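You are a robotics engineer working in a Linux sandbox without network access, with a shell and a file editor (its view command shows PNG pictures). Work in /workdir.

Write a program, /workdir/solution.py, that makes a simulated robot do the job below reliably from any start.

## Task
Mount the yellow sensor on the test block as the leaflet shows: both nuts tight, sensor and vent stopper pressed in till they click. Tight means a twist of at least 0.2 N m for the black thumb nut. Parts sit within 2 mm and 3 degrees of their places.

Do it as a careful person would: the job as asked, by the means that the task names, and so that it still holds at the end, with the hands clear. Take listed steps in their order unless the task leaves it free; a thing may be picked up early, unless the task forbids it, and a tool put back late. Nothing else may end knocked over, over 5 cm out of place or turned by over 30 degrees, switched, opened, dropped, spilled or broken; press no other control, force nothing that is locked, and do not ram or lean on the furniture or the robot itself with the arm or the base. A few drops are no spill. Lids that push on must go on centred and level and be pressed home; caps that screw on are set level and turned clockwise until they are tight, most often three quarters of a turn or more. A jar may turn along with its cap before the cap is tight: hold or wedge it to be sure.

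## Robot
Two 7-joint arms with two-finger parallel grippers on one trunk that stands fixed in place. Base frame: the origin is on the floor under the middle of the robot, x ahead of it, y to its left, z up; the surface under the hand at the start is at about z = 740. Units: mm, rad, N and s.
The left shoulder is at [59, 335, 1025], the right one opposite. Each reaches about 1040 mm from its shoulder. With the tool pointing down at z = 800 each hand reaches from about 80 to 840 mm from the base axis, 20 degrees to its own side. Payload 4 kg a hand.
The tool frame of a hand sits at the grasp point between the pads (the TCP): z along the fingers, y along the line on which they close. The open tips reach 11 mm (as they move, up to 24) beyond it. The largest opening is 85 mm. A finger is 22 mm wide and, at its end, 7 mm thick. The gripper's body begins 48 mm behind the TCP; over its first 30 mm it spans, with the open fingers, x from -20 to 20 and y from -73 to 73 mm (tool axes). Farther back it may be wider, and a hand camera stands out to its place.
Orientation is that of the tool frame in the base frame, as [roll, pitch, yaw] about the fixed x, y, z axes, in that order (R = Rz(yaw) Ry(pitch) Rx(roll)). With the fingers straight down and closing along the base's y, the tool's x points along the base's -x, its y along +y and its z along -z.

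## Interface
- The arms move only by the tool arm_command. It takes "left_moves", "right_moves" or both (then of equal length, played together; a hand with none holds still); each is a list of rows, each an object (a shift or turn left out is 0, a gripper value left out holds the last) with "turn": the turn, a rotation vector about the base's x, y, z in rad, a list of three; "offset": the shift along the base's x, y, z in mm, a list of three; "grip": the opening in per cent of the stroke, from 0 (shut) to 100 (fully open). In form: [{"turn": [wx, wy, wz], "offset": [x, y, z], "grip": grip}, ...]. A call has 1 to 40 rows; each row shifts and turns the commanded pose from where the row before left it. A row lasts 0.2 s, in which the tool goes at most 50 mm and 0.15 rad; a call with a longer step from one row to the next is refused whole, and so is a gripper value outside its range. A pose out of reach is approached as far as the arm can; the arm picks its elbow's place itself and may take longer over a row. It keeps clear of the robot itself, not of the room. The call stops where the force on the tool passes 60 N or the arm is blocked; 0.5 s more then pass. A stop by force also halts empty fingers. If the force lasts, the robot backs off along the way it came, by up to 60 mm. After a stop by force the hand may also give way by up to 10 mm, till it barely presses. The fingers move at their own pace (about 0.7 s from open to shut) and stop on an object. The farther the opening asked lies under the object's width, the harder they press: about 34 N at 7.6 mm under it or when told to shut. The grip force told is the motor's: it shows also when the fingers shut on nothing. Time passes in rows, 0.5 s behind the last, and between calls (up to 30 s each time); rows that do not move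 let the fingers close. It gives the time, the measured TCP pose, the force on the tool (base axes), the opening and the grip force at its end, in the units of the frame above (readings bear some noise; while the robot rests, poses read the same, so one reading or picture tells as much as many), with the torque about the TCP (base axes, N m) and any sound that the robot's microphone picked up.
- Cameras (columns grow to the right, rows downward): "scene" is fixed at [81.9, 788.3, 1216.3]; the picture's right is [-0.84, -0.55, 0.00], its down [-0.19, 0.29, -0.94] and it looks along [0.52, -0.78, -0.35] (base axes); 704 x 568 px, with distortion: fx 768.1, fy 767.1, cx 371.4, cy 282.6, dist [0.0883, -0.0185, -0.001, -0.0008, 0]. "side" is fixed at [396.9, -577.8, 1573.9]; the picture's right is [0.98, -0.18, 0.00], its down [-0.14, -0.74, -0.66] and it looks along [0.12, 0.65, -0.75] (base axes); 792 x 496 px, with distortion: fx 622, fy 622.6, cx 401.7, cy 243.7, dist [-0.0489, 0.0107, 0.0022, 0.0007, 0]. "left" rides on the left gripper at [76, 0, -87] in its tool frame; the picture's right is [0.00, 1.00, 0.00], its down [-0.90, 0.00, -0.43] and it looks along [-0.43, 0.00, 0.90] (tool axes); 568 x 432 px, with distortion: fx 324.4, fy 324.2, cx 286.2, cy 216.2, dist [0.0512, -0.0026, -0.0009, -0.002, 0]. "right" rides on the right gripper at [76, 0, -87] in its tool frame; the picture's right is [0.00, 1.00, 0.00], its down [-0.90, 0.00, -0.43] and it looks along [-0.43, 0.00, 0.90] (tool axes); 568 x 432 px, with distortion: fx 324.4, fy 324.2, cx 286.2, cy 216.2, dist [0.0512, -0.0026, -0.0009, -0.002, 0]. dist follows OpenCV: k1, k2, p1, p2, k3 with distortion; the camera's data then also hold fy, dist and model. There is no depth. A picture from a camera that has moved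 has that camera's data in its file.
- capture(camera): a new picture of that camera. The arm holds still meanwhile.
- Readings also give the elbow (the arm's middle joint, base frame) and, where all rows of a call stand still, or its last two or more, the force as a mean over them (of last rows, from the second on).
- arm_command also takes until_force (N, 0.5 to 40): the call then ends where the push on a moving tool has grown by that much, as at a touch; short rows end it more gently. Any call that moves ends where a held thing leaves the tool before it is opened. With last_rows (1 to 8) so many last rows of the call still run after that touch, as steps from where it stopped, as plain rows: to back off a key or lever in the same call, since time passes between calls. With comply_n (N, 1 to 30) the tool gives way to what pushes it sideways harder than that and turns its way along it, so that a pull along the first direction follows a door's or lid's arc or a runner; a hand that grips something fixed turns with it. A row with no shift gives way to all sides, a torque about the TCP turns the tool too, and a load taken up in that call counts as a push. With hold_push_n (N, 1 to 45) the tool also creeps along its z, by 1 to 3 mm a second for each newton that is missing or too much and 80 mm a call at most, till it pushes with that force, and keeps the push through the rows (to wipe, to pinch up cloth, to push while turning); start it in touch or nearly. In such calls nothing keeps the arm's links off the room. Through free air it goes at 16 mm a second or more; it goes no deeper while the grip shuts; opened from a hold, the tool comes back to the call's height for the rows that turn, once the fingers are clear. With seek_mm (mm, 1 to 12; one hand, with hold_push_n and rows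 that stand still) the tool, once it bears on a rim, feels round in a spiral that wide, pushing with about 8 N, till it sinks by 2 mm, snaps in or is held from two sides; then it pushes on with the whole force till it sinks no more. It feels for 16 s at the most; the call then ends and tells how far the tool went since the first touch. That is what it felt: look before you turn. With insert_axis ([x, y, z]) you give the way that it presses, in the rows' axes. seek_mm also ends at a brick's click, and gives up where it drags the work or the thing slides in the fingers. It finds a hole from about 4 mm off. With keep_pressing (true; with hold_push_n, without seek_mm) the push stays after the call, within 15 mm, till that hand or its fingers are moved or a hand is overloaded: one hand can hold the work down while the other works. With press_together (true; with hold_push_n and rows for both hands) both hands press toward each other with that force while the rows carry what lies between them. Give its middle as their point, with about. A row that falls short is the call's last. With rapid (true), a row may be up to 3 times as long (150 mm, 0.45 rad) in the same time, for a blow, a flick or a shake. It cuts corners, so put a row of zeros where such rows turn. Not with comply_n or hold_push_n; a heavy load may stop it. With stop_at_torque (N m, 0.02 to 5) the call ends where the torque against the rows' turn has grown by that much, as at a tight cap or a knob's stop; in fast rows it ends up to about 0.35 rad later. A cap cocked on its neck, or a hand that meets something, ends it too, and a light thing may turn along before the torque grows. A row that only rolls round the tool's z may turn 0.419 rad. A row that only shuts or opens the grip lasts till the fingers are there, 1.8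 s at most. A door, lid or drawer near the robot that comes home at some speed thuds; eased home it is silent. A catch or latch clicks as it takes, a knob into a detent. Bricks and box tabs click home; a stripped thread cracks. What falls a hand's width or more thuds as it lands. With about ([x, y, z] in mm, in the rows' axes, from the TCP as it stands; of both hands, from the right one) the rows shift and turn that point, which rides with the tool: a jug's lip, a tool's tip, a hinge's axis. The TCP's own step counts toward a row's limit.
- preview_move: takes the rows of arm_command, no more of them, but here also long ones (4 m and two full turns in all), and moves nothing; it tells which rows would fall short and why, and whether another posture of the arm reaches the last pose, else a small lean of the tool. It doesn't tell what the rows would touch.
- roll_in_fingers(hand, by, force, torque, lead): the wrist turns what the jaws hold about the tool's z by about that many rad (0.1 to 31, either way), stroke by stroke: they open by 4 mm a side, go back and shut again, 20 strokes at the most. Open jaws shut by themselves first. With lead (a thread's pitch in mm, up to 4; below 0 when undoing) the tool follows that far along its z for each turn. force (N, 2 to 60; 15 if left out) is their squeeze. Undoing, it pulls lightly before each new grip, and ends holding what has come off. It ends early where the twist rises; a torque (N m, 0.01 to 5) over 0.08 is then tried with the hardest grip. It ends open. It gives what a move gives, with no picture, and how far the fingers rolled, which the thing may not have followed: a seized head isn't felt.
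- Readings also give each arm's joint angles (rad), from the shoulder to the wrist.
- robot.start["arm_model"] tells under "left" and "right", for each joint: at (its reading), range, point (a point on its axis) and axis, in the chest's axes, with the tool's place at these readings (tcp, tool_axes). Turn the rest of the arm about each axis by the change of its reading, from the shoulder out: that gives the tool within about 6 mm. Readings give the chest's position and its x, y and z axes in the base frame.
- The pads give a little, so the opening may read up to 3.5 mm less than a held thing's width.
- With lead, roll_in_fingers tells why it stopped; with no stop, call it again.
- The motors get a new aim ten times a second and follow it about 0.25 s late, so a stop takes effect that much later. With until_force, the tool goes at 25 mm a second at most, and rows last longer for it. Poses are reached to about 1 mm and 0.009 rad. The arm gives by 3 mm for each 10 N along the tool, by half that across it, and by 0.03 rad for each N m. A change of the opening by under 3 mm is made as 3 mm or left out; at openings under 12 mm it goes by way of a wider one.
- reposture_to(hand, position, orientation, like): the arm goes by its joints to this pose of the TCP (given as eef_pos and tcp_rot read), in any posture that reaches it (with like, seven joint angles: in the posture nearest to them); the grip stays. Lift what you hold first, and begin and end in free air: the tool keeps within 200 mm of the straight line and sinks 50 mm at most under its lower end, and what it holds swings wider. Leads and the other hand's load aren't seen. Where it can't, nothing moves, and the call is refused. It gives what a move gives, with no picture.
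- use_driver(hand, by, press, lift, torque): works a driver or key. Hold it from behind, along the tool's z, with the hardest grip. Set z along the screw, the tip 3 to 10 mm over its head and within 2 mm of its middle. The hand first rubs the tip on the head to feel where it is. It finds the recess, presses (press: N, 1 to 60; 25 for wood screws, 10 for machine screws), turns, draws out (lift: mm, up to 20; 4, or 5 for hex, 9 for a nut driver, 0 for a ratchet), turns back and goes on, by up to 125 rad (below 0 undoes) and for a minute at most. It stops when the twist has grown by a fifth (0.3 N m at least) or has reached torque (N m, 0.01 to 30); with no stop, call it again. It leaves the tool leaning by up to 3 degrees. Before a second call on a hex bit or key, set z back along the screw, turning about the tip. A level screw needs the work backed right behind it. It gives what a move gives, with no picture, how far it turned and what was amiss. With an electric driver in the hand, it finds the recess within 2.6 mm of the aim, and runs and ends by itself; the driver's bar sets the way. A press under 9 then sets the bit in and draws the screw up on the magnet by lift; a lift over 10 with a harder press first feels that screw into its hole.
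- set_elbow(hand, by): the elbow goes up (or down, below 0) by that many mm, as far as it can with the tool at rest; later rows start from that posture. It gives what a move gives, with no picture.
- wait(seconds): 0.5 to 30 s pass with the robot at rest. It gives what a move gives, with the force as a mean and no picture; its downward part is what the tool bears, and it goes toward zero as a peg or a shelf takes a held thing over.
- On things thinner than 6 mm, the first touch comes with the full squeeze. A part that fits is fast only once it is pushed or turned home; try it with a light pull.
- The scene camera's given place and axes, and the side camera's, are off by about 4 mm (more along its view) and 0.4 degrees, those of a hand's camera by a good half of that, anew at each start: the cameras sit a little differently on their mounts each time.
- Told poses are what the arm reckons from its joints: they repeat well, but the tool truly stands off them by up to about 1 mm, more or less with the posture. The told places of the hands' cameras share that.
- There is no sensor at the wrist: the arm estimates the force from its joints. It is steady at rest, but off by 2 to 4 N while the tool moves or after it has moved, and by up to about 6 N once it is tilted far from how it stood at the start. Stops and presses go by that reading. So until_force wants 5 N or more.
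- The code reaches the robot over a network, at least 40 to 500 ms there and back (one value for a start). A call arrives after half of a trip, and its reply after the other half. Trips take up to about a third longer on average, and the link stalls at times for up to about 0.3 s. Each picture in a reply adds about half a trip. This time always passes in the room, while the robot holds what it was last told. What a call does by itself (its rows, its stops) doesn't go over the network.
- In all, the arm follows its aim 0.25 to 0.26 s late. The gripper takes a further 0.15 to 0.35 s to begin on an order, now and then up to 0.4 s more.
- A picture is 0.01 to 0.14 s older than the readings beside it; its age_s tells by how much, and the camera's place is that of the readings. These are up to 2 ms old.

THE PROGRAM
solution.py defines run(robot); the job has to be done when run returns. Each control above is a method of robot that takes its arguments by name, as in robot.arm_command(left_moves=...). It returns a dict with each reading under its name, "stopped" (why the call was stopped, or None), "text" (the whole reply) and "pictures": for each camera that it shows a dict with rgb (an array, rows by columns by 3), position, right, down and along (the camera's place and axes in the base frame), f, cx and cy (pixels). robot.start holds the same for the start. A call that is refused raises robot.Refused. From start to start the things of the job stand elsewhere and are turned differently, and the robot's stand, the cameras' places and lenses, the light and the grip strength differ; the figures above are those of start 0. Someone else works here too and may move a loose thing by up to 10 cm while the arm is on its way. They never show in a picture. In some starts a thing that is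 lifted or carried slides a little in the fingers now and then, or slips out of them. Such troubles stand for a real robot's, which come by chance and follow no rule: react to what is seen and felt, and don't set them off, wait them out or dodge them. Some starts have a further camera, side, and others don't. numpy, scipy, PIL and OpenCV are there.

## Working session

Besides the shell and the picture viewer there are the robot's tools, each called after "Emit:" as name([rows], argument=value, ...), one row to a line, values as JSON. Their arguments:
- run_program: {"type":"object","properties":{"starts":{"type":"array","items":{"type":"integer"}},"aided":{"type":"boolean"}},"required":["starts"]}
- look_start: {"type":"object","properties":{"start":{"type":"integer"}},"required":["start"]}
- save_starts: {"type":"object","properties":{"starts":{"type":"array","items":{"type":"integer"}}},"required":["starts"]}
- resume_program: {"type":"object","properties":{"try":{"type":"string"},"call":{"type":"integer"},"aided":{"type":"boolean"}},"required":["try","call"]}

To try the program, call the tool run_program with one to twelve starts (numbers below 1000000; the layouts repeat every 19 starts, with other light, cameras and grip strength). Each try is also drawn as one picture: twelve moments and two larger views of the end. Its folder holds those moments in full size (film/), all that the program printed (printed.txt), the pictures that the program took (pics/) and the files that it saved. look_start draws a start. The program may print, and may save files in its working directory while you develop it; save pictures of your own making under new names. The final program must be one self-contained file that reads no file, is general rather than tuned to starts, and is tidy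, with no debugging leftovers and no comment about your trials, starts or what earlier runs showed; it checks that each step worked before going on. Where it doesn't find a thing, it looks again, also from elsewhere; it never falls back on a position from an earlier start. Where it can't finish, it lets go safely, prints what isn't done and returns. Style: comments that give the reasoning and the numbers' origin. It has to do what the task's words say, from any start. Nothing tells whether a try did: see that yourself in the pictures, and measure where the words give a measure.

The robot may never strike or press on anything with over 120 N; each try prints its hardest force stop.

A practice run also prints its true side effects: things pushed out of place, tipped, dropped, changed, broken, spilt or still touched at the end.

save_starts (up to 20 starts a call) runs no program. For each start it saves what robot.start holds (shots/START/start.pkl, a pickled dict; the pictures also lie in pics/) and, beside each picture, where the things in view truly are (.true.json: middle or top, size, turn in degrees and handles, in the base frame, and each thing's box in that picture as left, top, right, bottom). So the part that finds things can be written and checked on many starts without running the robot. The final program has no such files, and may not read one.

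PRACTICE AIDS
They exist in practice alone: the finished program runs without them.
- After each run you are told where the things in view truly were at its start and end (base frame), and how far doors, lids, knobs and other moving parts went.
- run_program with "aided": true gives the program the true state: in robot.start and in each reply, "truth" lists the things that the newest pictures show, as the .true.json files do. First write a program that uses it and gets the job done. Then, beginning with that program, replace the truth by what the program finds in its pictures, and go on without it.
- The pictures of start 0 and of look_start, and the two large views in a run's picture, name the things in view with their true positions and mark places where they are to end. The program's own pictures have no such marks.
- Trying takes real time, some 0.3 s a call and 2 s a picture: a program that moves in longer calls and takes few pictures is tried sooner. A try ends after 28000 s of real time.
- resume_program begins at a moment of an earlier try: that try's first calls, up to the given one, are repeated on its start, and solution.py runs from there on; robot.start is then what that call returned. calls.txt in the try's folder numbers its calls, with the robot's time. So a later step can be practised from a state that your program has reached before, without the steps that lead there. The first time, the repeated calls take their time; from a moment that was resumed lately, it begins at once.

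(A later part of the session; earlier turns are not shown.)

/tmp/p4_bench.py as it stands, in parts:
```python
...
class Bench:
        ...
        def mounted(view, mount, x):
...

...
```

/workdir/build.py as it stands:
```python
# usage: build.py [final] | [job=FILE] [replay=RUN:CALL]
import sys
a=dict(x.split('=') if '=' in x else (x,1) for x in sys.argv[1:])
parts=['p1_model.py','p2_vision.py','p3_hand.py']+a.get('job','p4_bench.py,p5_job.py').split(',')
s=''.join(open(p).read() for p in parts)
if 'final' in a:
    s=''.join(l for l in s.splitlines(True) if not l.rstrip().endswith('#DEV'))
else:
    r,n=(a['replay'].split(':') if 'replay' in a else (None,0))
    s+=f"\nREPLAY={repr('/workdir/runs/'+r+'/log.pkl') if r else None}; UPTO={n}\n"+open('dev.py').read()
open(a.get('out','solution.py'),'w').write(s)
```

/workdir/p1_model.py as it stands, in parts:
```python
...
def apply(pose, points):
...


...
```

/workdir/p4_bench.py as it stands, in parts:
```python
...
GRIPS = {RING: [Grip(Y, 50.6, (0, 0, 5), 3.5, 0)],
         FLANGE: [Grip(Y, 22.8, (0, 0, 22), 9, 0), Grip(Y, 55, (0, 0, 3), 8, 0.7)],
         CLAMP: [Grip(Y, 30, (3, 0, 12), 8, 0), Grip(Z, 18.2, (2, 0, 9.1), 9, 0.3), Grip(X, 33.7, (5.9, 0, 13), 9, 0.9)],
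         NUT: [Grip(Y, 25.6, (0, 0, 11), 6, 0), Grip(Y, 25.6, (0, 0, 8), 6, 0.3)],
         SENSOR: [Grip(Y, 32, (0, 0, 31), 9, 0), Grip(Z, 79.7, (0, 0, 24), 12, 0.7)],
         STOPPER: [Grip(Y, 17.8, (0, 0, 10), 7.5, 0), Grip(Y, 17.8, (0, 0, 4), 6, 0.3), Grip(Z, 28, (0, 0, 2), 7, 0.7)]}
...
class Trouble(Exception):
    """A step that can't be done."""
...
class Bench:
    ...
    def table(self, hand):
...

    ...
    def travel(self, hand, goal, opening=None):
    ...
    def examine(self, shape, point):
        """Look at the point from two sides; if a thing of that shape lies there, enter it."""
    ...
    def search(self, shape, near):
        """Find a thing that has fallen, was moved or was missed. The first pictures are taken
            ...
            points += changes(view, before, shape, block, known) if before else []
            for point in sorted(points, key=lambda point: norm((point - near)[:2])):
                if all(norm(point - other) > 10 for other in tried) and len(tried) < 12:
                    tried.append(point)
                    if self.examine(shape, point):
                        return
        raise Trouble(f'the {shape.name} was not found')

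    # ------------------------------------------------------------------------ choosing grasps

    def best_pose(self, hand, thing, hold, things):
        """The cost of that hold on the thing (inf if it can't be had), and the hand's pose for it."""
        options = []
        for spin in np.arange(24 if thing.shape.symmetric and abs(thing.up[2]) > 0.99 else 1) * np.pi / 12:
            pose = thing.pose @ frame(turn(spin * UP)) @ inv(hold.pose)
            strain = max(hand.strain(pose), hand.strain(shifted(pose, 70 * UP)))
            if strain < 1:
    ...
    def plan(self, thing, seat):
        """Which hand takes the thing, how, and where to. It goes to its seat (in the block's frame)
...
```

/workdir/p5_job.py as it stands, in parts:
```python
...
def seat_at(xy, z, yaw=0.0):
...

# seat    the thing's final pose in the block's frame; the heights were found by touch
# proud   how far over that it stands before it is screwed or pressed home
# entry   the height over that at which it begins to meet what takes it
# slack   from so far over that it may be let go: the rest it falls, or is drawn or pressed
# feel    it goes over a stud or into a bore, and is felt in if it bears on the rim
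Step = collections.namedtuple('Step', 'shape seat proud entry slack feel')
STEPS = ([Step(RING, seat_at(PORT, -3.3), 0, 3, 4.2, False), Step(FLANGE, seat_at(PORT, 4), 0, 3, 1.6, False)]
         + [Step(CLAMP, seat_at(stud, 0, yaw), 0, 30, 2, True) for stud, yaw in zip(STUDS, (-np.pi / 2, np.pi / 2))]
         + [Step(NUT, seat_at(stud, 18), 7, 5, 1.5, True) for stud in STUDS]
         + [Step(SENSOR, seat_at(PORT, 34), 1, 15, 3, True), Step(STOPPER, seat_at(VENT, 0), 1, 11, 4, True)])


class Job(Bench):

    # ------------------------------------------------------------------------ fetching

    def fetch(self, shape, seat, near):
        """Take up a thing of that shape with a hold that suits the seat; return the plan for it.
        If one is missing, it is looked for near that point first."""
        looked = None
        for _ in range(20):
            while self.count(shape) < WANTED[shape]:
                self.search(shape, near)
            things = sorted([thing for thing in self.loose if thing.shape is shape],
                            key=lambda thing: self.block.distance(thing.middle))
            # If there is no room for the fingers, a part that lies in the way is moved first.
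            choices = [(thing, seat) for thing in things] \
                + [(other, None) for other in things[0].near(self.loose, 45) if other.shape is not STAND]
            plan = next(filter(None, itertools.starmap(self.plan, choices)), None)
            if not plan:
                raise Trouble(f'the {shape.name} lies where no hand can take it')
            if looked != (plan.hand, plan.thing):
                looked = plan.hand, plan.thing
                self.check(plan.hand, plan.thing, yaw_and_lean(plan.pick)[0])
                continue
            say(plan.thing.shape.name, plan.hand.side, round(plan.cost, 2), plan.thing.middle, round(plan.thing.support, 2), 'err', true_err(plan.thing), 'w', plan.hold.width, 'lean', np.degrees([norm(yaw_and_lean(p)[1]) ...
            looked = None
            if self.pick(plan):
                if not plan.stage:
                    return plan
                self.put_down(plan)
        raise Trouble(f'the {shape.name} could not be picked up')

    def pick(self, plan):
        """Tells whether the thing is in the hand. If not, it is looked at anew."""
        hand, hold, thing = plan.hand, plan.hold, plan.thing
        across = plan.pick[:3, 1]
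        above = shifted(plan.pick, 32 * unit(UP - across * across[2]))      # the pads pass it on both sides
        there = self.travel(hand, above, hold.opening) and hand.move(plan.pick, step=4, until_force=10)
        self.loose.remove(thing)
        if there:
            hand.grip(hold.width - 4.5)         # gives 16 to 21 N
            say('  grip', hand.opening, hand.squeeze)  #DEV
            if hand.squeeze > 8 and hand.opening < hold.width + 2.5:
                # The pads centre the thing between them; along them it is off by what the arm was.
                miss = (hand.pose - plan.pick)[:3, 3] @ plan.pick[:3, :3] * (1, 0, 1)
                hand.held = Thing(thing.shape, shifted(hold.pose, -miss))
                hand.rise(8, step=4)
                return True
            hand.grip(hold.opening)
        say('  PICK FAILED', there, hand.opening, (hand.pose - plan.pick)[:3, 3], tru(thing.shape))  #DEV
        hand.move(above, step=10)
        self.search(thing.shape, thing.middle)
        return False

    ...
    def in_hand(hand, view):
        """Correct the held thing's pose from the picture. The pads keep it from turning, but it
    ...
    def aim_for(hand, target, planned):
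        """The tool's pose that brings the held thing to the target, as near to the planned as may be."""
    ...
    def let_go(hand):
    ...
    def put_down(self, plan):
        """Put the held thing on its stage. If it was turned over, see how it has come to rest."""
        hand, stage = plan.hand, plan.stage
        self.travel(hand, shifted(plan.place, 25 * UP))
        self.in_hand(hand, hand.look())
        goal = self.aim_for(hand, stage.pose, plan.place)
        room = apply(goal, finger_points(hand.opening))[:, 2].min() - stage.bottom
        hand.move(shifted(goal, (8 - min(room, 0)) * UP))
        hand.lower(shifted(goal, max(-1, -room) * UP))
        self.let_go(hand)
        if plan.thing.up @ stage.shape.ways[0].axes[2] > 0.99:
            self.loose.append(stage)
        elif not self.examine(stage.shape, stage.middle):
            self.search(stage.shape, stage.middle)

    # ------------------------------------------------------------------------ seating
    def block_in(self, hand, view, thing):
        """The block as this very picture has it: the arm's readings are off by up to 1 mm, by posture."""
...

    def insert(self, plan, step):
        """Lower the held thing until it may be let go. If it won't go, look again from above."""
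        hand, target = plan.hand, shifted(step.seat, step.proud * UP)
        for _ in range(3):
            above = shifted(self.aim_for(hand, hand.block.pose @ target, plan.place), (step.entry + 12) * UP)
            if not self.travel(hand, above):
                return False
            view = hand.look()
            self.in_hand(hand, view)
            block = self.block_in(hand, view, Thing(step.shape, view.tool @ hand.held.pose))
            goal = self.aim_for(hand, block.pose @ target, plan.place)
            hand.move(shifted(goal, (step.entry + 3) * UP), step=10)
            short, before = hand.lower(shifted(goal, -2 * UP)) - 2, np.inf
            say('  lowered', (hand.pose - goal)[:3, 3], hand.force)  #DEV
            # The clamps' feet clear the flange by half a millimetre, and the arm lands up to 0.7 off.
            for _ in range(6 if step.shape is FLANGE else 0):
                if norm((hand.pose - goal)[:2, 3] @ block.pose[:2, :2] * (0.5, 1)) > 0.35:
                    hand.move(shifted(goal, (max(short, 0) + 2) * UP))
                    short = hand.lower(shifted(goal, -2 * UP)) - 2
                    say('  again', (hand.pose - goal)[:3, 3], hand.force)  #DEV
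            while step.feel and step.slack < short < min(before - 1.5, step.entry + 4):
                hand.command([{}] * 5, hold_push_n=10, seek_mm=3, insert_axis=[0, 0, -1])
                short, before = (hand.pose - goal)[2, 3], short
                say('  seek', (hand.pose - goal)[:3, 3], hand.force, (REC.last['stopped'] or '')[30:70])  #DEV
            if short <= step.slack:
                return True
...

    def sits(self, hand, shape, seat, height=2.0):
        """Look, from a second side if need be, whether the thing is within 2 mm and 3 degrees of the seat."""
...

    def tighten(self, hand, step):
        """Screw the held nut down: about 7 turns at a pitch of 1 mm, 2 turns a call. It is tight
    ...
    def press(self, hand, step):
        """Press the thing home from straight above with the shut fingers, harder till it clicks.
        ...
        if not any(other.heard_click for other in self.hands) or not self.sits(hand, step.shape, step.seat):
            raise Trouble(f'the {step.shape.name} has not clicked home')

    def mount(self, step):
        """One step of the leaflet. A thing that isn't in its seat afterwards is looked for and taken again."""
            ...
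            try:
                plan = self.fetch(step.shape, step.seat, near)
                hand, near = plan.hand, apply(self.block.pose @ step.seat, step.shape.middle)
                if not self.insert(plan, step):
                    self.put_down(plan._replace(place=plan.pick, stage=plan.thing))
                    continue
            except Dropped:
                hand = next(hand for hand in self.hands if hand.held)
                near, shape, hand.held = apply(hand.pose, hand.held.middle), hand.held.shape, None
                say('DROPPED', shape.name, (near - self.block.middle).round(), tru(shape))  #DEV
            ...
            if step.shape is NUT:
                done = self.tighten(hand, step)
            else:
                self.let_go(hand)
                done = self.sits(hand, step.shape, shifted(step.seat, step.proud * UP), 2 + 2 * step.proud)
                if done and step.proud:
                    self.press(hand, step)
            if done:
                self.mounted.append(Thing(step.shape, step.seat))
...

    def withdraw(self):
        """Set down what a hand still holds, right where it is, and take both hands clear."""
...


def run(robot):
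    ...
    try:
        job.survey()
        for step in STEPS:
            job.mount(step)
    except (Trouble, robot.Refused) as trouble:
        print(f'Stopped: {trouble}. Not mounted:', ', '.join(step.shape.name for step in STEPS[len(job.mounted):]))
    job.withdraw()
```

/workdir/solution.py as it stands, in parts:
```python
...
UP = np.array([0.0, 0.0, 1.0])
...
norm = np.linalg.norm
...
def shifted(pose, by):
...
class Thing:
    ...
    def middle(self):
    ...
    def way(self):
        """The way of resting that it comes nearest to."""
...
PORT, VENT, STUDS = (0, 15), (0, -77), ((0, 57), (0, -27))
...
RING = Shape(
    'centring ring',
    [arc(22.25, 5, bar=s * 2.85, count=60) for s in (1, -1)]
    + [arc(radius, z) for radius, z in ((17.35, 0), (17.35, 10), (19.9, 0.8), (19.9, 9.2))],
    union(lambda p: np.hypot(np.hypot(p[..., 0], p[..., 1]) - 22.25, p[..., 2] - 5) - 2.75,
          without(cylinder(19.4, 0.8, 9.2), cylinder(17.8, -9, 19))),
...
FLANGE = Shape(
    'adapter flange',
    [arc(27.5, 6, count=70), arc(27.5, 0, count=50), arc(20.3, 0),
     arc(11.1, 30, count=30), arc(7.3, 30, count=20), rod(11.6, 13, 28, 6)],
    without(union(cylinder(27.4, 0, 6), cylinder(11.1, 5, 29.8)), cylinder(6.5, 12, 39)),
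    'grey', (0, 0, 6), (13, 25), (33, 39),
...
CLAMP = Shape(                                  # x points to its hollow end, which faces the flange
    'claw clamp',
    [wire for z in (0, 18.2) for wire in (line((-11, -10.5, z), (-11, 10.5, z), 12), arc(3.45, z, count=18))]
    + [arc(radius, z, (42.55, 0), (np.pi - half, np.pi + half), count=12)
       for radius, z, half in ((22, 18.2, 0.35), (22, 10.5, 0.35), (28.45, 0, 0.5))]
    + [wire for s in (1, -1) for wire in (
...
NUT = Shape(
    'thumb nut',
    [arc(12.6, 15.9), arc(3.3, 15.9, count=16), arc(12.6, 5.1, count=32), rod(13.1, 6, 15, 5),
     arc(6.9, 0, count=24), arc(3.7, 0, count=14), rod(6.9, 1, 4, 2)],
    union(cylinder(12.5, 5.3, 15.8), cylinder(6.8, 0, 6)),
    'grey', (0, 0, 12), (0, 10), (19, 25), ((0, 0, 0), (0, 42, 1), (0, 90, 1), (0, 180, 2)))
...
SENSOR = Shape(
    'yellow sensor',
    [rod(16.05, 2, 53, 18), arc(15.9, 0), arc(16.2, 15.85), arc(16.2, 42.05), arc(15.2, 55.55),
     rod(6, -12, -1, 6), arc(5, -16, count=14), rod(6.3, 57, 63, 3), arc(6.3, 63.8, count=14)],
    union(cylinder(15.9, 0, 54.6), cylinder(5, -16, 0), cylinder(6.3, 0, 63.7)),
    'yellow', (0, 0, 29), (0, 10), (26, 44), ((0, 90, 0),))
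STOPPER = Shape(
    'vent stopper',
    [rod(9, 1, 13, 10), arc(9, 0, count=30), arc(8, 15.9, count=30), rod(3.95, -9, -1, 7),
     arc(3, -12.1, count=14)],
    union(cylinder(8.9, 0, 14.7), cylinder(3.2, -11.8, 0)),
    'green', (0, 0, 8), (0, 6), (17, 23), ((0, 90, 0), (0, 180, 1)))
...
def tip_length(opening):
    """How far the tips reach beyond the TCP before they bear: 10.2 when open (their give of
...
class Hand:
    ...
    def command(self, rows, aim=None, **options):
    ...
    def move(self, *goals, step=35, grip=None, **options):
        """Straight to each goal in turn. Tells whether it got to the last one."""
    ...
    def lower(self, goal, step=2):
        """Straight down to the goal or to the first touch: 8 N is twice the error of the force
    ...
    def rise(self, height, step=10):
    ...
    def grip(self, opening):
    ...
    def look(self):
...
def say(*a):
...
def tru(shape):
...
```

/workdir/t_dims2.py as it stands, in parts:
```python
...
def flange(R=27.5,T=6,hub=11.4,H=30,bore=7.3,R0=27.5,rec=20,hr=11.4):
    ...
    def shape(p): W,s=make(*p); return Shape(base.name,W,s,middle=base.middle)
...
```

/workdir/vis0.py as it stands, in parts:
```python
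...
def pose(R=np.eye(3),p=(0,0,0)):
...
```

```bash
cd /workdir
python3 - <<'EOF'
s=open('p5_job.py').read()
a=s.index('# seat    the thing'); b=s.index('class Job(Bench)')
s=s[:a]+'''# seat    the thing's final pose in the block's frame; the heights were found by touch
# proud   how far over that it is brought; from there it falls, or is screwed or pressed home
# entry   the height over that at which it begins to meet what takes it
# slack   how far short of that it may stop
# seek    if it bears on a rim, it may be pushed in; ring and flange lie loose, so nothing may push on them
Step = collections.namedtuple('Step', 'shape seat proud entry slack seek')
STEPS = ([Step(RING, seat_at(PORT, -3.3), 0, 3, 4.2, False), Step(FLANGE, seat_at(PORT, 4), 0, 3, 1.6, False)]
         + [Step(CLAMP, seat_at(stud, 0, yaw), 18, 12, 2, False) for stud, yaw in zip(STUDS, (-np.pi / 2, np.pi / 2))]
         + [Step(NUT, seat_at(stud, 18), 7, 5, 1.5, True) for stud in STUDS]
         + [Step(SENSOR, seat_at(PORT, 34), 1, 15, 3, True), Step(STOPPER, seat_at(VENT, 0), 1, 11, 4, True)])
# Where else to try round a place that was missed: the holes have 1 mm of play, the aim is up to 2 mm off.
AROUND = [1.2 * np.array([np.cos(a), np.sin(a), 0]) for a in np.array([0, 2, 4, 1, 3, 5]) * np.pi / 3]


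'''+s[b:]
a=s.index('    def insert(self'); b=s.index('    def sits(self')
s=s[:a]+'''    def goal_from_picture(self, plan, target):
        """The tool's pose that brings the held thing to the target (in the block's frame), and the
        pose that it has now. Both come from one picture, so the errors of camera and arm cancel."""
        hand = plan.hand
        view = hand.look()
        self.in_hand(hand, view)
        block = self.block_in(hand, view, Thing(hand.held.shape, view.tool @ hand.held.pose))
        return self.aim_for(hand, block.pose @ target, plan.place), view.tool

    def insert(self, plan, step):
        """Lower the held thing until it may be let go. If it won't go, look again from above."""
        hand, target = plan.hand, shifted(step.seat, step.proud * UP)
        for _ in range(3):
            above = shifted(self.aim_for(hand, hand.block.pose @ target, plan.place), (step.entry + 12) * UP)
            if not self.travel(hand, above):
                return False
            goal, _ = self.goal_from_picture(plan, target)
            for aside in [0 * UP] + ([] if step.seek else AROUND):
                hand.move(shifted(goal, aside + (step.entry + 3) * UP), step=10)
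                short, before = hand.lower(shifted(goal, aside - 2 * UP)) - 2, np.inf
                say('  lowered', (hand.pose - goal)[:3, 3], hand.force)  #DEV
                while step.seek and step.slack < short < min(before - 1.5, step.entry + 4):
                    hand.command([{}] * 5, hold_push_n=10, seek_mm=3, insert_axis=[0, 0, -1])
                    short, before = (hand.pose - goal)[2, 3], short
                    say('  seek', (hand.pose - goal)[:3, 3], hand.force, (REC.last['stopped'] or '')[30:70])  #DEV
                if short <= step.slack:
                    return True
                hand.rise(max(step.entry + 3 - short, 2), step=4)
        return False

    def centre(self, plan, step):
        """Shift the flange, still held, to the middle of the port. It has over 1 mm of play
        there, and the clamps' feet clear it by only half of that."""
        hand = plan.hand
        for _ in range(6):
            goal, now = self.goal_from_picture(plan, step.seat)
            miss = (goal - now)[:3, 3] * (1, 1, 0)
            say('  centre', -miss, (hand.pose - now)[:3, 3])  #DEV
            if norm(miss) < 0.4:
                return
            hand.move(shifted(goal, 1.5 * UP))
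            hand.lower(shifted(goal, -UP))

    def drop(self, hand, step):
        """Let the clamp fall down its stud. At a height of 10 it has to pass a step on the stud
        and the flange's rim: a push there can flip the flange out of the port, but falling it
        finds its own way. Its foot swings back as it falls, so it is let go nearer to the flange.
        The fingers then feel, just over where its top should be, whether it hangs."""
        hand.held, width = None, GRIPS[CLAMP][0].width
        inward = (hand.block.pose @ step.seat)[:3, 0]
        feeling = shifted(hand.aim, (hand.block.middle[2] + 20.5 + tip_length(width - 4.5) - hand.aim[2, 3]) * UP)
        for bias in (1.2, 1.8, 0.6, 1.2, 2.4, 0):
            hand.move(shifted(feeling, bias * inward + (hand.aim - feeling)[2, 3] * UP))
            hand.grip(width + 6)
            hand.move(feeling, step=4)
            hand.grip(width - 4.5)
            say('  dropped', bias, hand.squeeze, tru(CLAMP))  #DEV
            if hand.squeeze < 8:
                break
            hand.rise(6, step=4)
        hand.grip(width + 10)
        hand.rise(20)

'''+s[b:]
s=s.replace('''                plan = self.fetch(step.shape, step.seat, near)
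''','''                plan = self.fetch(step.shape, shifted(step.seat, step.proud * UP), near)
''')
s=s.replace('''                    self.put_down(plan._replace(place=plan.pick, stage=plan.thing))
                    continue
''','''                    self.put_down(plan._replace(place=plan.pick, stage=plan.thing))
                    continue
                if step.shape is FLANGE:
                    self.centre(plan, step)
''')
s=s.replace('''                done = self.tighten(hand, step)
            else:
''','''                done = self.tighten(hand, step)
            elif step.shape is CLAMP:
                if hand.held:
                    self.drop(hand, step)
                done = self.sits(hand, CLAMP, step.seat)
            else:
''')
s=s.replace('''                hand.rise(8, step=4)
                return True''','''                hand.rise(8 if thing.bottom < self.table(hand) + 20 else 36, step=4)    # it may be on a stud
                return True''')
open('p5_job.py','w').write(s)
EOF
cat > x_clamp.py <<'EOF'

def centre(self, plan, step):
    hand = plan.hand
    goal, now = self.goal_from_picture(plan, step.seat)
    hand.move(shifted(goal, (0, 2.0, 1))); hand.lower(shifted(goal, (0, 2.0, -1)))
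    goal, now = self.goal_from_picture(plan, step.seat); print('flange at', (now - goal)[:3, 3], tru(FLANGE), tru(RING))
Job.centre = centre
_drop = Job.drop
def drop(self, hand, step):
    g = hand.aim
    for k in range(8):
        _drop(self, hand, step)
        t = max((t for t in REC.last['truth'] if 'clamp' in t['name']), key=lambda t: t['centre'][2]); z = t['centre'][2] - 783
        print(z, tru(FLANGE), tru(RING))
        hand.move(shifted(g, (z - 16) * UP), step=4); hand.grip(25.5); hand.move(g, step=4)
    raise Trouble('end')
Job.drop = drop
EOF
python3 build.py job=p4_bench.py,p5_job.py,x_clamp.py replay=021_start0:54; sed -i 's/^    job.withdraw()//' solution.py
```

```text
(no output)
```

Emit:
resume_program(try="021_start0", call=54, aided=true)

```text
start 0: the program ran to its end; ended at 362 s after 134 calls; force stops 0; side effects: kf claw1 is still touched; picture: runs/026_start0/film.png
truly, at the start (base frame, mm): centring ring middle [493.0, 49.0, 745.0], turned -60.0 degrees; adapter flange middle [673.0, 326.0, 755.0], turned -147.0 degrees; claw clamp middle [418.0, -34.0, 749.0], turned -99.0 degrees; claw clamp middle [766.0, 5.0, 749.0], turned -40.0 degrees; black thumb nut middle [754.0, -143.0, 748.0], turned 97.0 degrees; black thumb nut middle [771.0, -255.0, 748.0], turned -82.0 degrees; yellow sensor middle [504.0, 150.0, 756.0], turned -67.0 degrees; vent stopper middle [519.0, 213.0, 749.0], turned -120.0 degrees; sensor stand middle [770.0, 240.0, 751.0], turned -90.0 degrees
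truly, at the end (base frame, mm): centring ring middle [631.0, 131.0, 776.0], turned -45.0 degrees; adapter flange middle [631.0, 130.0, 793.0], turned -164.0 degrees; claw clamp middle [418.0, -34.0, 749.0], turned -99.0 degrees; claw clamp middle [631.0, 167.0, 800.0], turned 90.0 degrees; black thumb nut middle [754.0, -143.0, 748.0], turned 97.0 degrees; black thumb nut middle [771.0, -255.0, 748.0], turned -82.0 degrees; yellow sensor middle [504.0, 150.0, 756.0], turned -67.0 degrees; vent stopper middle [519.0, 213.0, 749.0], turned -120.0 degrees; sensor stand middle [770.0, 240.0, 751.0], turned -90.0 degrees; silver end plate middle [480.0, -560.0, 755.0], turned -90.0 degrees; sensor leaflet middle [959.0, 80.0, 873.0], turned -90.0 degrees; black middle plate middle [480.0, -680.0, 745.0], turned -90.0 degrees; thin stator middle [580.0, -680.0, 749.0], turned -90.0 degrees; red scrap tray middle [660.0, 610.0, 754.0], turned -90.0 degrees; thick stator middle [680.0, -680.0, 753.0], turned -90.0 degrees
flange at [ 0.61  1.61 -0.27] (631,132,793 y-163 t0) (631,131,776 y-45 t0)
0.0 (631,131,793 y-164 t0) (631,131,776 y-45 t0)
0.0 (631,131,793 y-164 t0) (631,131,776 y-45 t0)
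0.0 (631,131,793 y-164 t0) (631,131,776 y-45 t0)
0.0 (631,131,793 y-164 t0) (631,131,776 y-45 t0)
0.0 (631,130,793 y-164 t0) (631,131,776 y-45 t0)
0.0 (631,130,793 y-164 t0) (631,131,776 y-45 t0)
0.0 (631,130,793 y-164 t0) (631,131,776 y-45 t0)
0.0 (631,130,793 y-164 t0) (631,131,776 y-45 t0)
Stopped: end. Not mounted: claw clamp, claw clamp, thumb nut, thumb nut, yellow sensor, vent stopper
cpu 41 calls 188
```

```bash
cd /workdir; cut -c1-200 runs/026_start0/trace.txt
```

```text
[54]   in hand 0.73 0.73 [-0.55  0.02  0.33] true [ 0.5 -0.3  1.2] (631,131,808 y-162 t0)
[56]   lowered [ 0.14  0.43 -0.67] [0.8 0.  0.6]
[57]   in hand 0.71 0.72 [-0.13 -0.01  0.15] true [ 1.  -0.5  1. ] (631,131,793 y-163 t0)
[60]   in hand 0.73 0.73 [0.02 0.02 0.06] true [ 0.7 -0.5  1. ] (631,132,793 y-163 t0)
[64]   sits 0.72 [ 1.12  1.24 -0.28] [-0.15 -0.37  0.  ] (631,131,793 y-164 t0)
[66] claw clamp left 2.33 [767.14   3.31 753.14] 0.81 err [ 0.6 -1.2  1.1] w 30 lean [22. 22.] stage (array([ 530., -120.]), 0)
[69]   grip 29.9 19.3
[72]   in hand 0.9 0.9 [-0.8  -0.06  0.02] true [ 1.3 -0.6  1. ] (418,-34,749 y-99 t0) (529,-118,774 y-90 t1)
[78] claw clamp left 0.08 [ 530.1  -120.14  753.12] 0.88 err [ 1.1 -0.4  1.1] w 30 lean [0. 0.] stage None
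[81]   grip 29.9 19.4
[84]   in hand 0.77 0.79 [ 0.13 -0.01  0.98] true [ 1.4 -0.8  0.1] (418,-34,749 y-99 t0) (631,168,825 y90 t0)
[86]   lowered [ 0.08  0.02 -1.78] [ 1.6  0.2 -0.4]
[90]   dropped 1.2 19.7 (418,-34,749 y-99 t0) (630,166,793 y91 t5)
[95]   dropped 1.8 19.3 (418,-34,749 y-99 t0) (630,166,793 y90 t4)
[100]   dropped 0.6 19.5 (418,-34,749 y-99 t0) (631,167,792 y90 t1)
[105]   dropped 1.2 0.1 (418,-34,749 y-99 t0) (630,167,783 y92 t0)
[114]   dropped 1.2 0.0 (418,-34,749 y-99 t0) (630,167,783 y91 t0)
[123]   dropped 1.2 0.0 (418,-34,749 y-99 t0) (630,166,783 y91 t0)
[132]   dropped 1.2 19.4 (418,-34,749 y-99 t0) (630,166,793 y90 t4)
[137]   dropped 1.8 19.8 (418,-34,749 y-99 t0) (630,166,793 y90 t4)
[142]   dropped 0.6 0.2 (418,-34,749 y-99 t0) (630,166,783 y90 t0)
[151]   dropped 1.2 0.1 (418,-34,749 y-99 t0) (630,167,783 y89 t0)
[160]   dropped 1.2 0.0 (418,-34,749 y-99 t0) (630,166,783 y91 t0)
[169]   dropped 1.2 20.3 (418,-34,749 y-99 t0) (630,166,793 y89 t4)
[174]   dropped 1.8 0.0 (418,-34,749 y-99 t0) (630,166,783 y90 t0)
[183]   dropped 1.2 0.1 (418,-34,749 y-99 t0) (630,166,783 y92 t0)
```

```bash
cd /workdir; python3 - <<'EOF'
s=open('p5_job.py').read()
s=s.replace("for bias in (1.2, 1.8, 0.6, 1.2, 2.4, 0):","for bias in (1.5, 2, 1, 1.5, 2.5, 0.5, 1.5, 2):")
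s=s.replace('''        """Take up a thing of that shape with a hold that suits the seat; return the plan for it.
        If one is missing, it is looked for near that point first."""''','''        """Take up a thing of that shape with a hold that suits the seat; return the plan for it.
        With no seat, put it aside. If one is missing, it is looked for near that point first."""''')
s=s.replace('''                if not plan.stage:
                    return plan
                self.put_down(plan)
''','''                if plan.stage:
                    self.put_down(plan)
                if not plan.stage or (seat is None and plan.thing.shape is shape):
                    return plan
''')
s=s.replace('''        elif not self.examine(stage.shape, stage.middle):
            self.search(stage.shape, stage.middle)
''','''        else:
            self.find(stage.shape, stage.middle)
''')
a=s.index('    def mount(self'); b=s.index('    def withdraw(self')
s=s[:a]+'''    def attempt(self, step):
        """Fetch the thing and bring it home. Tells whether it is seen to sit; if not, it is found again."""
        target = shifted(step.seat, step.proud * UP)
        plan = self.fetch(step.shape, target, self.place_of(step))
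        hand = plan.hand
        if not self.insert(plan, step):
            self.put_down(plan._replace(place=plan.pick, stage=plan.thing))
            return False
        if step.shape is NUT:
            done = self.tighten(hand, step)
        elif step.shape is CLAMP:
            self.drop(hand, step)
            done = self.sits(hand, CLAMP, step.seat)
        else:
            if step.shape is FLANGE:
                self.centre(plan, step)
            self.let_go(hand)
            done = self.sits(hand, step.shape, target, 2 + 2 * step.proud) and (not step.proud or self.press(hand, step))
        if not done:
            self.find(step.shape, self.place_of(step))
        return done

    def place_of(self, step):
        return apply(self.block.pose @ step.seat, step.shape.middle)

    def find_dropped(self):
        """Look for what has slipped out of a hand: under it, if it stood still, or else all round."""
        hand = next(hand for hand in self.hands if hand.held)
        shape, near, hand.held = hand.held.shape, apply(hand.pose, hand.held.middle), None
        say('DROPPED', shape.name, (near - self.block.middle).round(), tru(shape))  #DEV
        hand.rise(50)
        self.search(shape, near)

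    def flange_is_shifted(self):
        """Until a nut is tight, ring and flange lie loose, and whatever falls on them may shift them."""
        hand = min([hand for hand in self.hands if hand.block], key=lambda hand: norm(hand.pose[:3, 3] - self.block.middle))
        return 2 <= len(self.mounted) <= 4 and not self.sits(hand, FLANGE, STEPS[1].seat)

    def assemble(self):
        """Go through the steps of the leaflet; a step that fails is begun again. If the flange has
        been shifted, everything is taken off first."""
        undoing = False
        for _ in range(4 * len(STEPS)):
            try:
                while undoing and self.mounted:
                    step = STEPS[len(self.mounted) - 1]
                    self.mounted.pop()
                    self.find(step.shape, self.place_of(step))
                    self.fetch(step.shape, None, self.place_of(step))
                step = STEPS[len(self.mounted)]
                for hand in self.hands:
                    hand.heard_click = False
                if self.attempt(step):
                    self.mounted.append(Thing(step.shape, step.seat))
            except Dropped:
                self.find_dropped()
            if len(self.mounted) == len(STEPS):
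                return
            undoing = (undoing and bool(self.mounted)) or self.flange_is_shifted()
        raise Trouble(f'the {step.shape.name} does not go into its place')

'''+s[b:]
s=s.replace('''        for step in STEPS:
            job.mount(step)
''','''        job.assemble()
''')
s=s.replace('''            raise Trouble(f'the {step.shape.name} has not clicked home')
''','''            raise Trouble(f'the {step.shape.name} has not clicked home')
        return True
''')
open('p5_job.py','w').write(s)
s=open('p4_bench.py').read()
s=s.replace('''    # ------------------------------------------------------------------------ choosing grasps''','''    def find(self, shape, point):
        if not self.examine(shape, point):
            self.search(shape, point)

    # ------------------------------------------------------------------------ choosing grasps''')
open('p4_bench.py','w').write(s)
EOF
python3 build.py; python3 -c "import solution"
```

```text
(no output)
```

Emit:
run_program(starts=[0,5,8,9,10,12], aided=true)

```text
start 0: the program ran to its end; ended at 945 s after 284 calls; force stops 0; side effects: none; picture: runs/027_start0/film.png
truly, at the start (base frame, mm): centring ring middle [493.0, 49.0, 745.0], turned -60.0 degrees; adapter flange middle [673.0, 326.0, 755.0], turned -147.0 degrees; claw clamp middle [418.0, -34.0, 749.0], turned -99.0 degrees; claw clamp middle [766.0, 5.0, 749.0], turned -40.0 degrees; black thumb nut middle [754.0, -143.0, 748.0], turned 97.0 degrees; black thumb nut middle [771.0, -255.0, 748.0], turned -82.0 degrees; yellow sensor middle [504.0, 150.0, 756.0], turned -67.0 degrees; vent stopper middle [519.0, 213.0, 749.0], turned -120.0 degrees; sensor stand middle [770.0, 240.0, 751.0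], turned -90.0 degrees
truly, at the end (base frame, mm): centring ring middle [631.0, 130.0, 776.0], turned -45.0 degrees; adapter flange middle [631.0, 130.0, 793.0], turned -164.0 degrees; claw clamp middle [630.0, 94.0, 783.0], turned -89.0 degrees; claw clamp middle [630.0, 166.0, 783.0], turned 91.0 degrees; black thumb nut middle [630.0, 172.0, 800.0], turned 138.0 degrees; black thumb nut middle [630.0, 88.0, 800.0], turned -118.0 degrees; yellow sensor middle [631.0, 130.0, 832.0], turned 75.0 degrees; vent stopper middle [630.0, 38.0, 776.0], turned -141.0 degrees; silver end plate middle [480.0, -560.0, 755.0], turned -90.0 degrees; black middle plate middle [480.0, -680.0, 745.0], turned -90.0 degrees; thin stator middle [580.0, -680.0, 749.0], turned -90.0 degrees; red scrap tray middle [660.0, 610.0, 754.0], turned -90.0 degrees; thick stator middle [680.0, -680.0, 753.0], turned -90.0 degrees
cpu 51 calls 284

start 5: the program ran to its end; ended at 813 s after 251 calls; force stops 0; side effects: none; picture: runs/027_start5/film.png
truly, at the start (base frame, mm): centring ring middle [623.0, 203.0, 745.0], turned -79.0 degrees; adapter flange middle [776.0, 19.0, 755.0], turned -10.0 degrees; claw clamp middle [740.0, -73.0, 749.0], turned -138.0 degrees; claw clamp middle [531.0, 32.0, 749.0], turned 2.0 degrees; black thumb nut middle [525.0, -162.0, 748.0], turned -97.0 degrees; black thumb nut middle [624.0, -293.0, 748.0], turned -17.0 degrees; yellow sensor middle [785.0, 267.0, 756.0], turned 168.0 degrees; vent stopper middle [692.0, 284.0, 749.0], turned -176.0 degrees
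truly, at the end (base frame, mm): centring ring middle [630.0, 30.0, 776.0], turned -94.0 degrees; adapter flange middle [630.0, 30.0, 793.0], turned -71.0 degrees; claw clamp middle [630.0, -6.0, 783.0], turned -89.0 degrees; claw clamp middle [630.0, 66.0, 783.0], turned 89.0 degrees; black thumb nut middle [630.0, 72.0, 800.0], turned -108.0 degrees; black thumb nut middle [630.0, -12.0, 800.0], turned -45.0 degrees; yellow sensor middle [630.0, 30.0, 832.0], turned -145.0 degrees; vent stopper middle [630.0, -62.0, 776.0], turned -115.0 degrees; silver end plate middle [480.0, -660.0, 755.0], turned -90.0 degrees; red scrap tray middle [660.0, 510.0, 754.0], turned -90.0 degrees; black middle plate middle [480.0, -780.0, 745.0], turned -90.0 degrees
[20] FLY short [ 2.28 -1.13  2.48] None 0.3
cpu 48 calls 251

start 8: the program ran to its end; ended at 799 s after 225 calls; force stops 0; side effects: none; picture: runs/027_start8/film.png
truly, at the start (base frame, mm): centring ring middle [633.0, 76.0, 745.0], turned -32.0 degrees; adapter flange middle [392.0, -75.0, 755.0], turned 51.0 degrees; claw clamp middle [586.0, -263.0, 749.0], turned 163.0 degrees; claw clamp middle [633.0, -351.0, 749.0], turned -137.0 degrees; black thumb nut middle [698.0, -104.0, 748.0], turned 37.0 degrees; black thumb nut middle [733.0, -263.0, 748.0], turned 70.0 degrees; yellow sensor middle [538.0, 179.0, 756.0], turned -121.0 degrees; vent stopper middle [680.0, 182.0, 749.0], turned -11.0 degrees; sensor stand middle [720.0, 40.0, 751.0], turned -90.0 degrees; red scrap tray middle [610.0, 410.0, 754.0], turned -90.0 degrees
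truly, at the end (base frame, mm): centring ring middle [581.0, -69.0, 776.0], turned -47.0 degrees; adapter flange middle [580.0, -69.0, 793.0], turned 68.0 degrees; claw clamp middle [580.0, -33.0, 783.0], turned 92.0 degrees; claw clamp middle [581.0, -106.0, 783.0], turned -92.0 degrees; black thumb nut middle [580.0, -28.0, 800.0], turned -14.0 degrees; black thumb nut middle [580.0, -112.0, 800.0], turned 64.0 degrees; yellow sensor middle [580.0, -69.0, 832.0], turned 60.0 degrees; vent stopper middle [580.0, -162.0, 776.0], turned -179.0 degrees; red scrap tray middle [610.0, 410.0, 754.0], turned -90.0 degrees; silver end plate middle [430.0, -760.0, 755.0], turned -90.0 degrees; new filter element middle [600.0, 770.0, 768.0], turned -90.0 degrees
cpu 41 calls 225

start 9: the program ran to its end; ended at 779 s after 234 calls; force stops 0; side effects: none; picture: runs/027_start9/film.png
truly, at the start (base frame, mm): centring ring middle [434.0, 8.0, 745.0], turned -13.0 degrees; adapter flange middle [745.0, -23.0, 755.0], turned -127.0 degrees; claw clamp middle [594.0, -147.0, 749.0], turned -4.0 degrees; claw clamp middle [481.0, -153.0, 749.0], turned -120.0 degrees; black thumb nut middle [715.0, -188.0, 748.0], turned 1.0 degrees; black thumb nut middle [684.0, -119.0, 748.0], turned 122.0 degrees; yellow sensor middle [814.0, 275.0, 756.0], turned -110.0 degrees; vent stopper middle [461.0, 201.0, 749.0], turned 49.0 degrees; sensor stand middle [720.0, 140.0, 751.0], turned -90.0 degrees
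truly, at the end (base frame, mm): centring ring middle [581.0, 30.0, 776.0], turned -30.0 degrees; adapter flange middle [580.0, 30.0, 793.0], turned -67.0 degrees; claw clamp middle [580.0, 67.0, 783.0], turned 92.0 degrees; claw clamp middle [580.0, -6.0, 783.0], turned -90.0 degrees; black thumb nut middle [580.0, -12.0, 800.0], turned -25.0 degrees; black thumb nut middle [580.0, 72.0, 800.0], turned 97.0 degrees; yellow sensor middle [580.0, 30.0, 832.0], turned 80.0 degrees; vent stopper middle [580.0, -62.0, 776.0], turned -133.0 degrees; silver end plate middle [430.0, -660.0, 755.0], turned -90.0 degrees; red scrap tray middle [610.0, 510.0, 754.0], turned -90.0 degrees; black middle plate middle [430.0, -780.0, 745.0], turned -90.0 degrees; thin stator middle [530.0, -780.0, 749.0], turned -90.0 degrees
[33] FLY short [ 1.3 -2.   2.3] None 0
cpu 45 calls 234

start 10: the program ran to its end; ended at 900 s after 232 calls; force stops 0; side effects: none; picture: runs/027_start10/film.png
truly, at the start (base frame, mm): centring ring middle [434.0, -46.0, 745.0], turned -161.0 degrees; adapter flange middle [461.0, 231.0, 755.0], turned -172.0 degrees; claw clamp middle [454.0, 52.0, 749.0], turned 65.0 degrees; claw clamp middle [705.0, 90.0, 749.0], turned 150.0 degrees; black thumb nut middle [451.0, 120.0, 748.0], turned -122.0 degrees; black thumb nut middle [731.0, -153.0, 748.0], turned -98.0 degrees; yellow sensor middle [574.0, 240.0, 756.0], turned 74.0 degrees; vent stopper middle [647.0, 160.0, 749.0], turned -166.0 degrees
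truly, at the end (base frame, mm): centring ring middle [580.0, 30.0, 776.0], turned -160.0 degrees; adapter flange middle [580.0, 30.0, 793.0], turned 173.0 degrees; claw clamp middle [579.0, -6.0, 783.0], turned -90.0 degrees; claw clamp middle [580.0, 66.0, 783.0], turned 89.0 degrees; black thumb nut middle [580.0, 72.0, 800.0], turned -159.0 degrees; black thumb nut middle [580.0, -12.0, 800.0], turned -129.0 degrees; yellow sensor middle [580.0, 30.0, 832.0], turned -119.0 degrees; vent stopper middle [580.0, -62.0, 776.0], turned -60.0 degrees; silver end plate middle [430.0, -660.0, 755.0], turned -90.0 degrees; red scrap tray middle [610.0, 510.0, 754.0], turned -90.0 degrees; black middle plate middle [430.0, -780.0, 745.0], turned -90.0 degrees; thin stator middle [530.0, -780.0, 749.0], turned -90.0 degrees
[88] NOT SEATED claw clamp (454,52,749 y65 t0) (580,66,783 y93 t0)
cpu 75 calls 232

start 12: the program ran to its end; ended at 1207 s after 386 calls; force stops 0; side effects: none; picture: runs/027_start12/film.png
truly, at the start (base frame, mm): centring ring middle [690.0, 370.0, 745.0], turned -87.0 degrees; adapter flange middle [518.0, 356.0, 755.0], turned -83.0 degrees; claw clamp middle [429.0, 22.0, 749.0], turned -112.0 degrees; claw clamp middle [807.0, -198.0, 749.0], turned 107.0 degrees; black thumb nut middle [593.0, -109.0, 748.0], turned -7.0 degrees; black thumb nut middle [468.0, -61.0, 748.0], turned -85.0 degrees; yellow sensor middle [421.0, 229.0, 756.0], turned 167.0 degrees; vent stopper middle [658.0, -31.0, 749.0], turned -95.0 degrees; silver end plate middle [430.0, -610.0, 755.0], turned -90.0 degrees; black middle plate middle [430.0, -730.0, 745.0], turned -90.0 degrees; thin stator middle [530.0, -730.0, 749.0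], turned -90.0 degrees; thick stator middle [630.0, -730.0, 753.0], turned -90.0 degrees; red scrap tray middle [610.0, 560.0, 754.0], turned -90.0 degrees
truly, at the end (base frame, mm): centring ring middle [580.0, 80.0, 776.0], turned -118.0 degrees; adapter flange middle [581.0, 80.0, 793.0], turned -114.0 degrees; claw clamp middle [580.0, 116.0, 783.0], turned 90.0 degrees; claw clamp middle [580.0, 44.0, 783.0], turned -90.0 degrees; black thumb nut middle [580.0, 122.0, 800.0], turned -25.0 degrees; black thumb nut middle [580.0, 38.0, 800.0], turned -158.0 degrees; yellow sensor middle [581.0, 80.0, 832.0], turned -149.0 degrees; vent stopper middle [580.0, -12.0, 776.0], turned -128.0 degrees; silver end plate middle [430.0, -610.0, 755.0], turned -90.0 degrees; red scrap tray middle [610.0, 560.0, 754.0], turned -90.0 degrees; black middle plate middle [430.0, -730.0, 745.0], turned -90.0 degrees; thin stator middle [530.0, -730.0, 749.0], turned -90.0 degrees; thick stator middle [630.0, -730.0, 753.0], turned -90.0 degrees
[169] NOT SEATED claw clamp (580,116,783 y90 t0) (580,44,793 y-90 t4)
[232] NOT SEATED claw clamp (580,116,783 y90 t0) (580,44,793 y-89 t4)
[295] DROPPED thumb nut [-64. -83.  54.] (580,122,800 y-25 t0) (488,-40,748 y-101 t0)
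[351] FLY short [0.88 0.57 3.06] None 0
cpu 120 calls 386
```

```bash
cd /workdir; awk -F'[][]' '$2>100 && $2<260' runs/027_start12/trace.txt | cut -c1-170; python3 tr.py 027_start9 32 37; python3 tr.py 027_start12 350 355
```

```text
[103] claw clamp right 3.03 [ 806.98 -197.22  752.52] 0.78 err [0.2 0.1 0.5] w 33.7 lean [15. 15.] stage (array([ 530., -240.]), 0)
[106]   grip 34.0 20.3
[109]   in hand 0.87 0.88 [-0.24 -0.04  0.54] true [ 0.1 -0.7 -0.1] (580,116,783 y90 t0) (531,-240,774 y-150 t0)
[115] claw clamp right 0.02 [ 530.51 -240.57  752.51] 0.86 err [ 0.2 -0.2  0.5] w 30 lean [0. 0.] stage None
[118]   grip 30.0 20.7
[121]   in hand 0.78 0.78 [0.29 0.   0.42] true [ 0.3 -0.6 -0.1] (580,116,783 y90 t0) (579,43,825 y-90 t0)
[123]   lowered [-0.09 -0.11 -2.51] [ 1.2 -0.7 -0.9]
[127]   dropped 1.5 20.3 (580,116,783 y90 t0) (580,44,793 y-90 t4)
[132]   dropped 2 20.4 (580,116,783 y90 t0) (580,44,793 y-90 t4)
[137]   dropped 1 20.0 (580,116,783 y90 t0) (580,44,793 y-89 t4)
[142]   dropped 1.5 20.5 (580,116,783 y90 t0) (580,44,793 y-90 t5)
[147]   dropped 2.5 20.5 (580,116,783 y90 t0) (580,44,793 y-89 t4)
[152]   dropped 0.5 20.7 (580,116,783 y90 t0) (580,44,793 y-90 t4)
[157]   dropped 1.5 20.5 (580,116,783 y90 t0) (580,44,793 y-90 t4)
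[162]   dropped 2 19.8 (580,116,783 y90 t0) (580,44,793 y-90 t4)
[167]   sits 0.4 [ 0.6  -0.21 -0.01] [ 0.09  0.02 -0.22] (580,116,783 y90 t0) (580,44,793 y-90 t4)
[169]   sits 0.29 [-1.08  0.52  0.11] [ 0.11 -0.02 -2.74] (580,116,783 y90 t0) (580,44,793 y-90 t4)
[169] NOT SEATED claw clamp (580,116,783 y90 t0) (580,44,793 y-90 t4)
[174]   examine claw clamp [580.63  42.86 786.78] (0.89, np.float64(0.0), array([ 0.5, -0.7, -0.3])) (580,116,783 y90 t0) (580,44,793 y-90 t4)
[176]   sits 0.72 [ 0.5  -1.01  0.17] [ 0.23 -0.01 -0.  ] (581,79,793 y-113 t0)
[178] claw clamp left 0.02 [580.46  41.97 795.71] 0.74 err [ 0.5 -1.3 -0.3] w 30 lean [0. 0.] stage None
[181]   grip 30.0 19.5
[184]   in hand 0.46 0.47 [ 0.99 -0.02 -0.06] true [ 0.6 -1.   0.7] (580,116,783 y90 t0) (581,44,826 y-90 t4)
[186]   lowered [-0.08 -0.5  -2.58] [-0.7 -0.3  0.6]
[190]   dropped 1.5 19.3 (580,116,783 y90 t0) (580,44,793 y-90 t4)
[195]   dropped 2 19.9 (580,116,783 y90 t0) (580,44,793 y-90 t4)
[200]   dropped 1 19.9 (580,116,783 y90 t0) (580,44,793 y-90 t4)
[205]   dropped 1.5 19.9 (580,116,783 y90 t0) (581,44,793 y-91 t4)
[210]   dropped 2.5 20.0 (580,116,783 y90 t0) (580,44,793 y-90 t4)
[215]   dropped 0.5 20.5 (580,116,783 y90 t0) (580,44,793 y-90 t5)
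[220]   dropped 1.5 19.9 (580,116,783 y90 t0) (581,44,793 y-90 t4)
[225]   dropped 2 20.1 (580,116,783 y90 t0) (581,44,793 y-90 t4)
[230]   sits 0.35 [ 0.8   0.77 -0.05] [-0.06 -0.18 -1.11] (580,116,783 y90 t0) (580,44,793 y-89 t4)
[232]   sits 0.31 [-0.85  0.01  0.24] [-0.2  -0.11 -3.55] (580,116,783 y90 t0) (580,44,793 y-89 t4)
[232] NOT SEATED claw clamp (580,116,783 y90 t0) (580,44,793 y-89 t4)
[236]   examine claw clamp [580.63  42.86 786.78] (0.86, np.float64(0.0), array([ 0.8, -0.5,  0.4])) (580,116,783 y90 t0) (580,44,793 y-89 t4)
[238]   sits 0.73 [ 0.51 -0.98  0.19] [ 0.24  0.07 -0.  ] (581,79,793 y-113 t0)
[240] claw clamp left 0.02 [580.98  42.36 796.41] 0.67 err [ 1.  -0.9  0.4] w 30 lean [0. 0.] stage None
[243]   grip 30.0 20.2
[246]   in hand 0.5 0.51 [ 0.91 -0.03  0.25] true [ 1.1 -0.5  1.3] (580,116,783 y90 t0) (580,44,824 y-90 t4)
[248]   lowered [ 0.16 -0.06 -2.18] [-0.7 -0.5 -0.3]
[252]   dropped 1.5 20.4 (580,116,783 y90 t0) (580,44,794 y-90 t4)
[257]   dropped 2 20.6 (580,116,783 y90 t0) (580,44,793 y-89 t3)
32 capture {'camera': 'left'} None   
33 arm_com {} [381.3, 478.0, 1022.3]   
34 arm_com {} [381.3, 477.3, 1101.9]   
35 repostu {'hand': 'left', 'position': [381.3, 477.825, 1102.2], 'orientation': [3.141545575633148, 0.001000409469582797, -1.570500820565708], 'like': [0, 0.3, 0, 1.5, 0, 1.3, 1.9880445335070196]} [382.1, 478.0, 1101.9]   
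36 arm_com {} [379.4, 480.1, 1020.5]   
37 arm_com {} [432.8, 7.0, 821.8]   
350 capture {'camera': 'right'} None   
351 arm_com {} [653.9, -31.5, 801.0]   
352 arm_com {} [653.1, -32.1, 877.8]   
353 repostu {'hand': 'right', 'position': [653.1, -32.1, 877.8], 'orientation': [-3.1399999999999997, 0.0, 0.06399999999999983], 'like': [0, 0.3, 0, 1.5, 0, 1.3, -0.4070710924831684]} [653.0, -32.1, 878.4]   
354 arm_com {} [652.9, -31.9, 798.2]   
355 arm_com {'until_force': 10} [652.9, -32.2, 764.9]   
```

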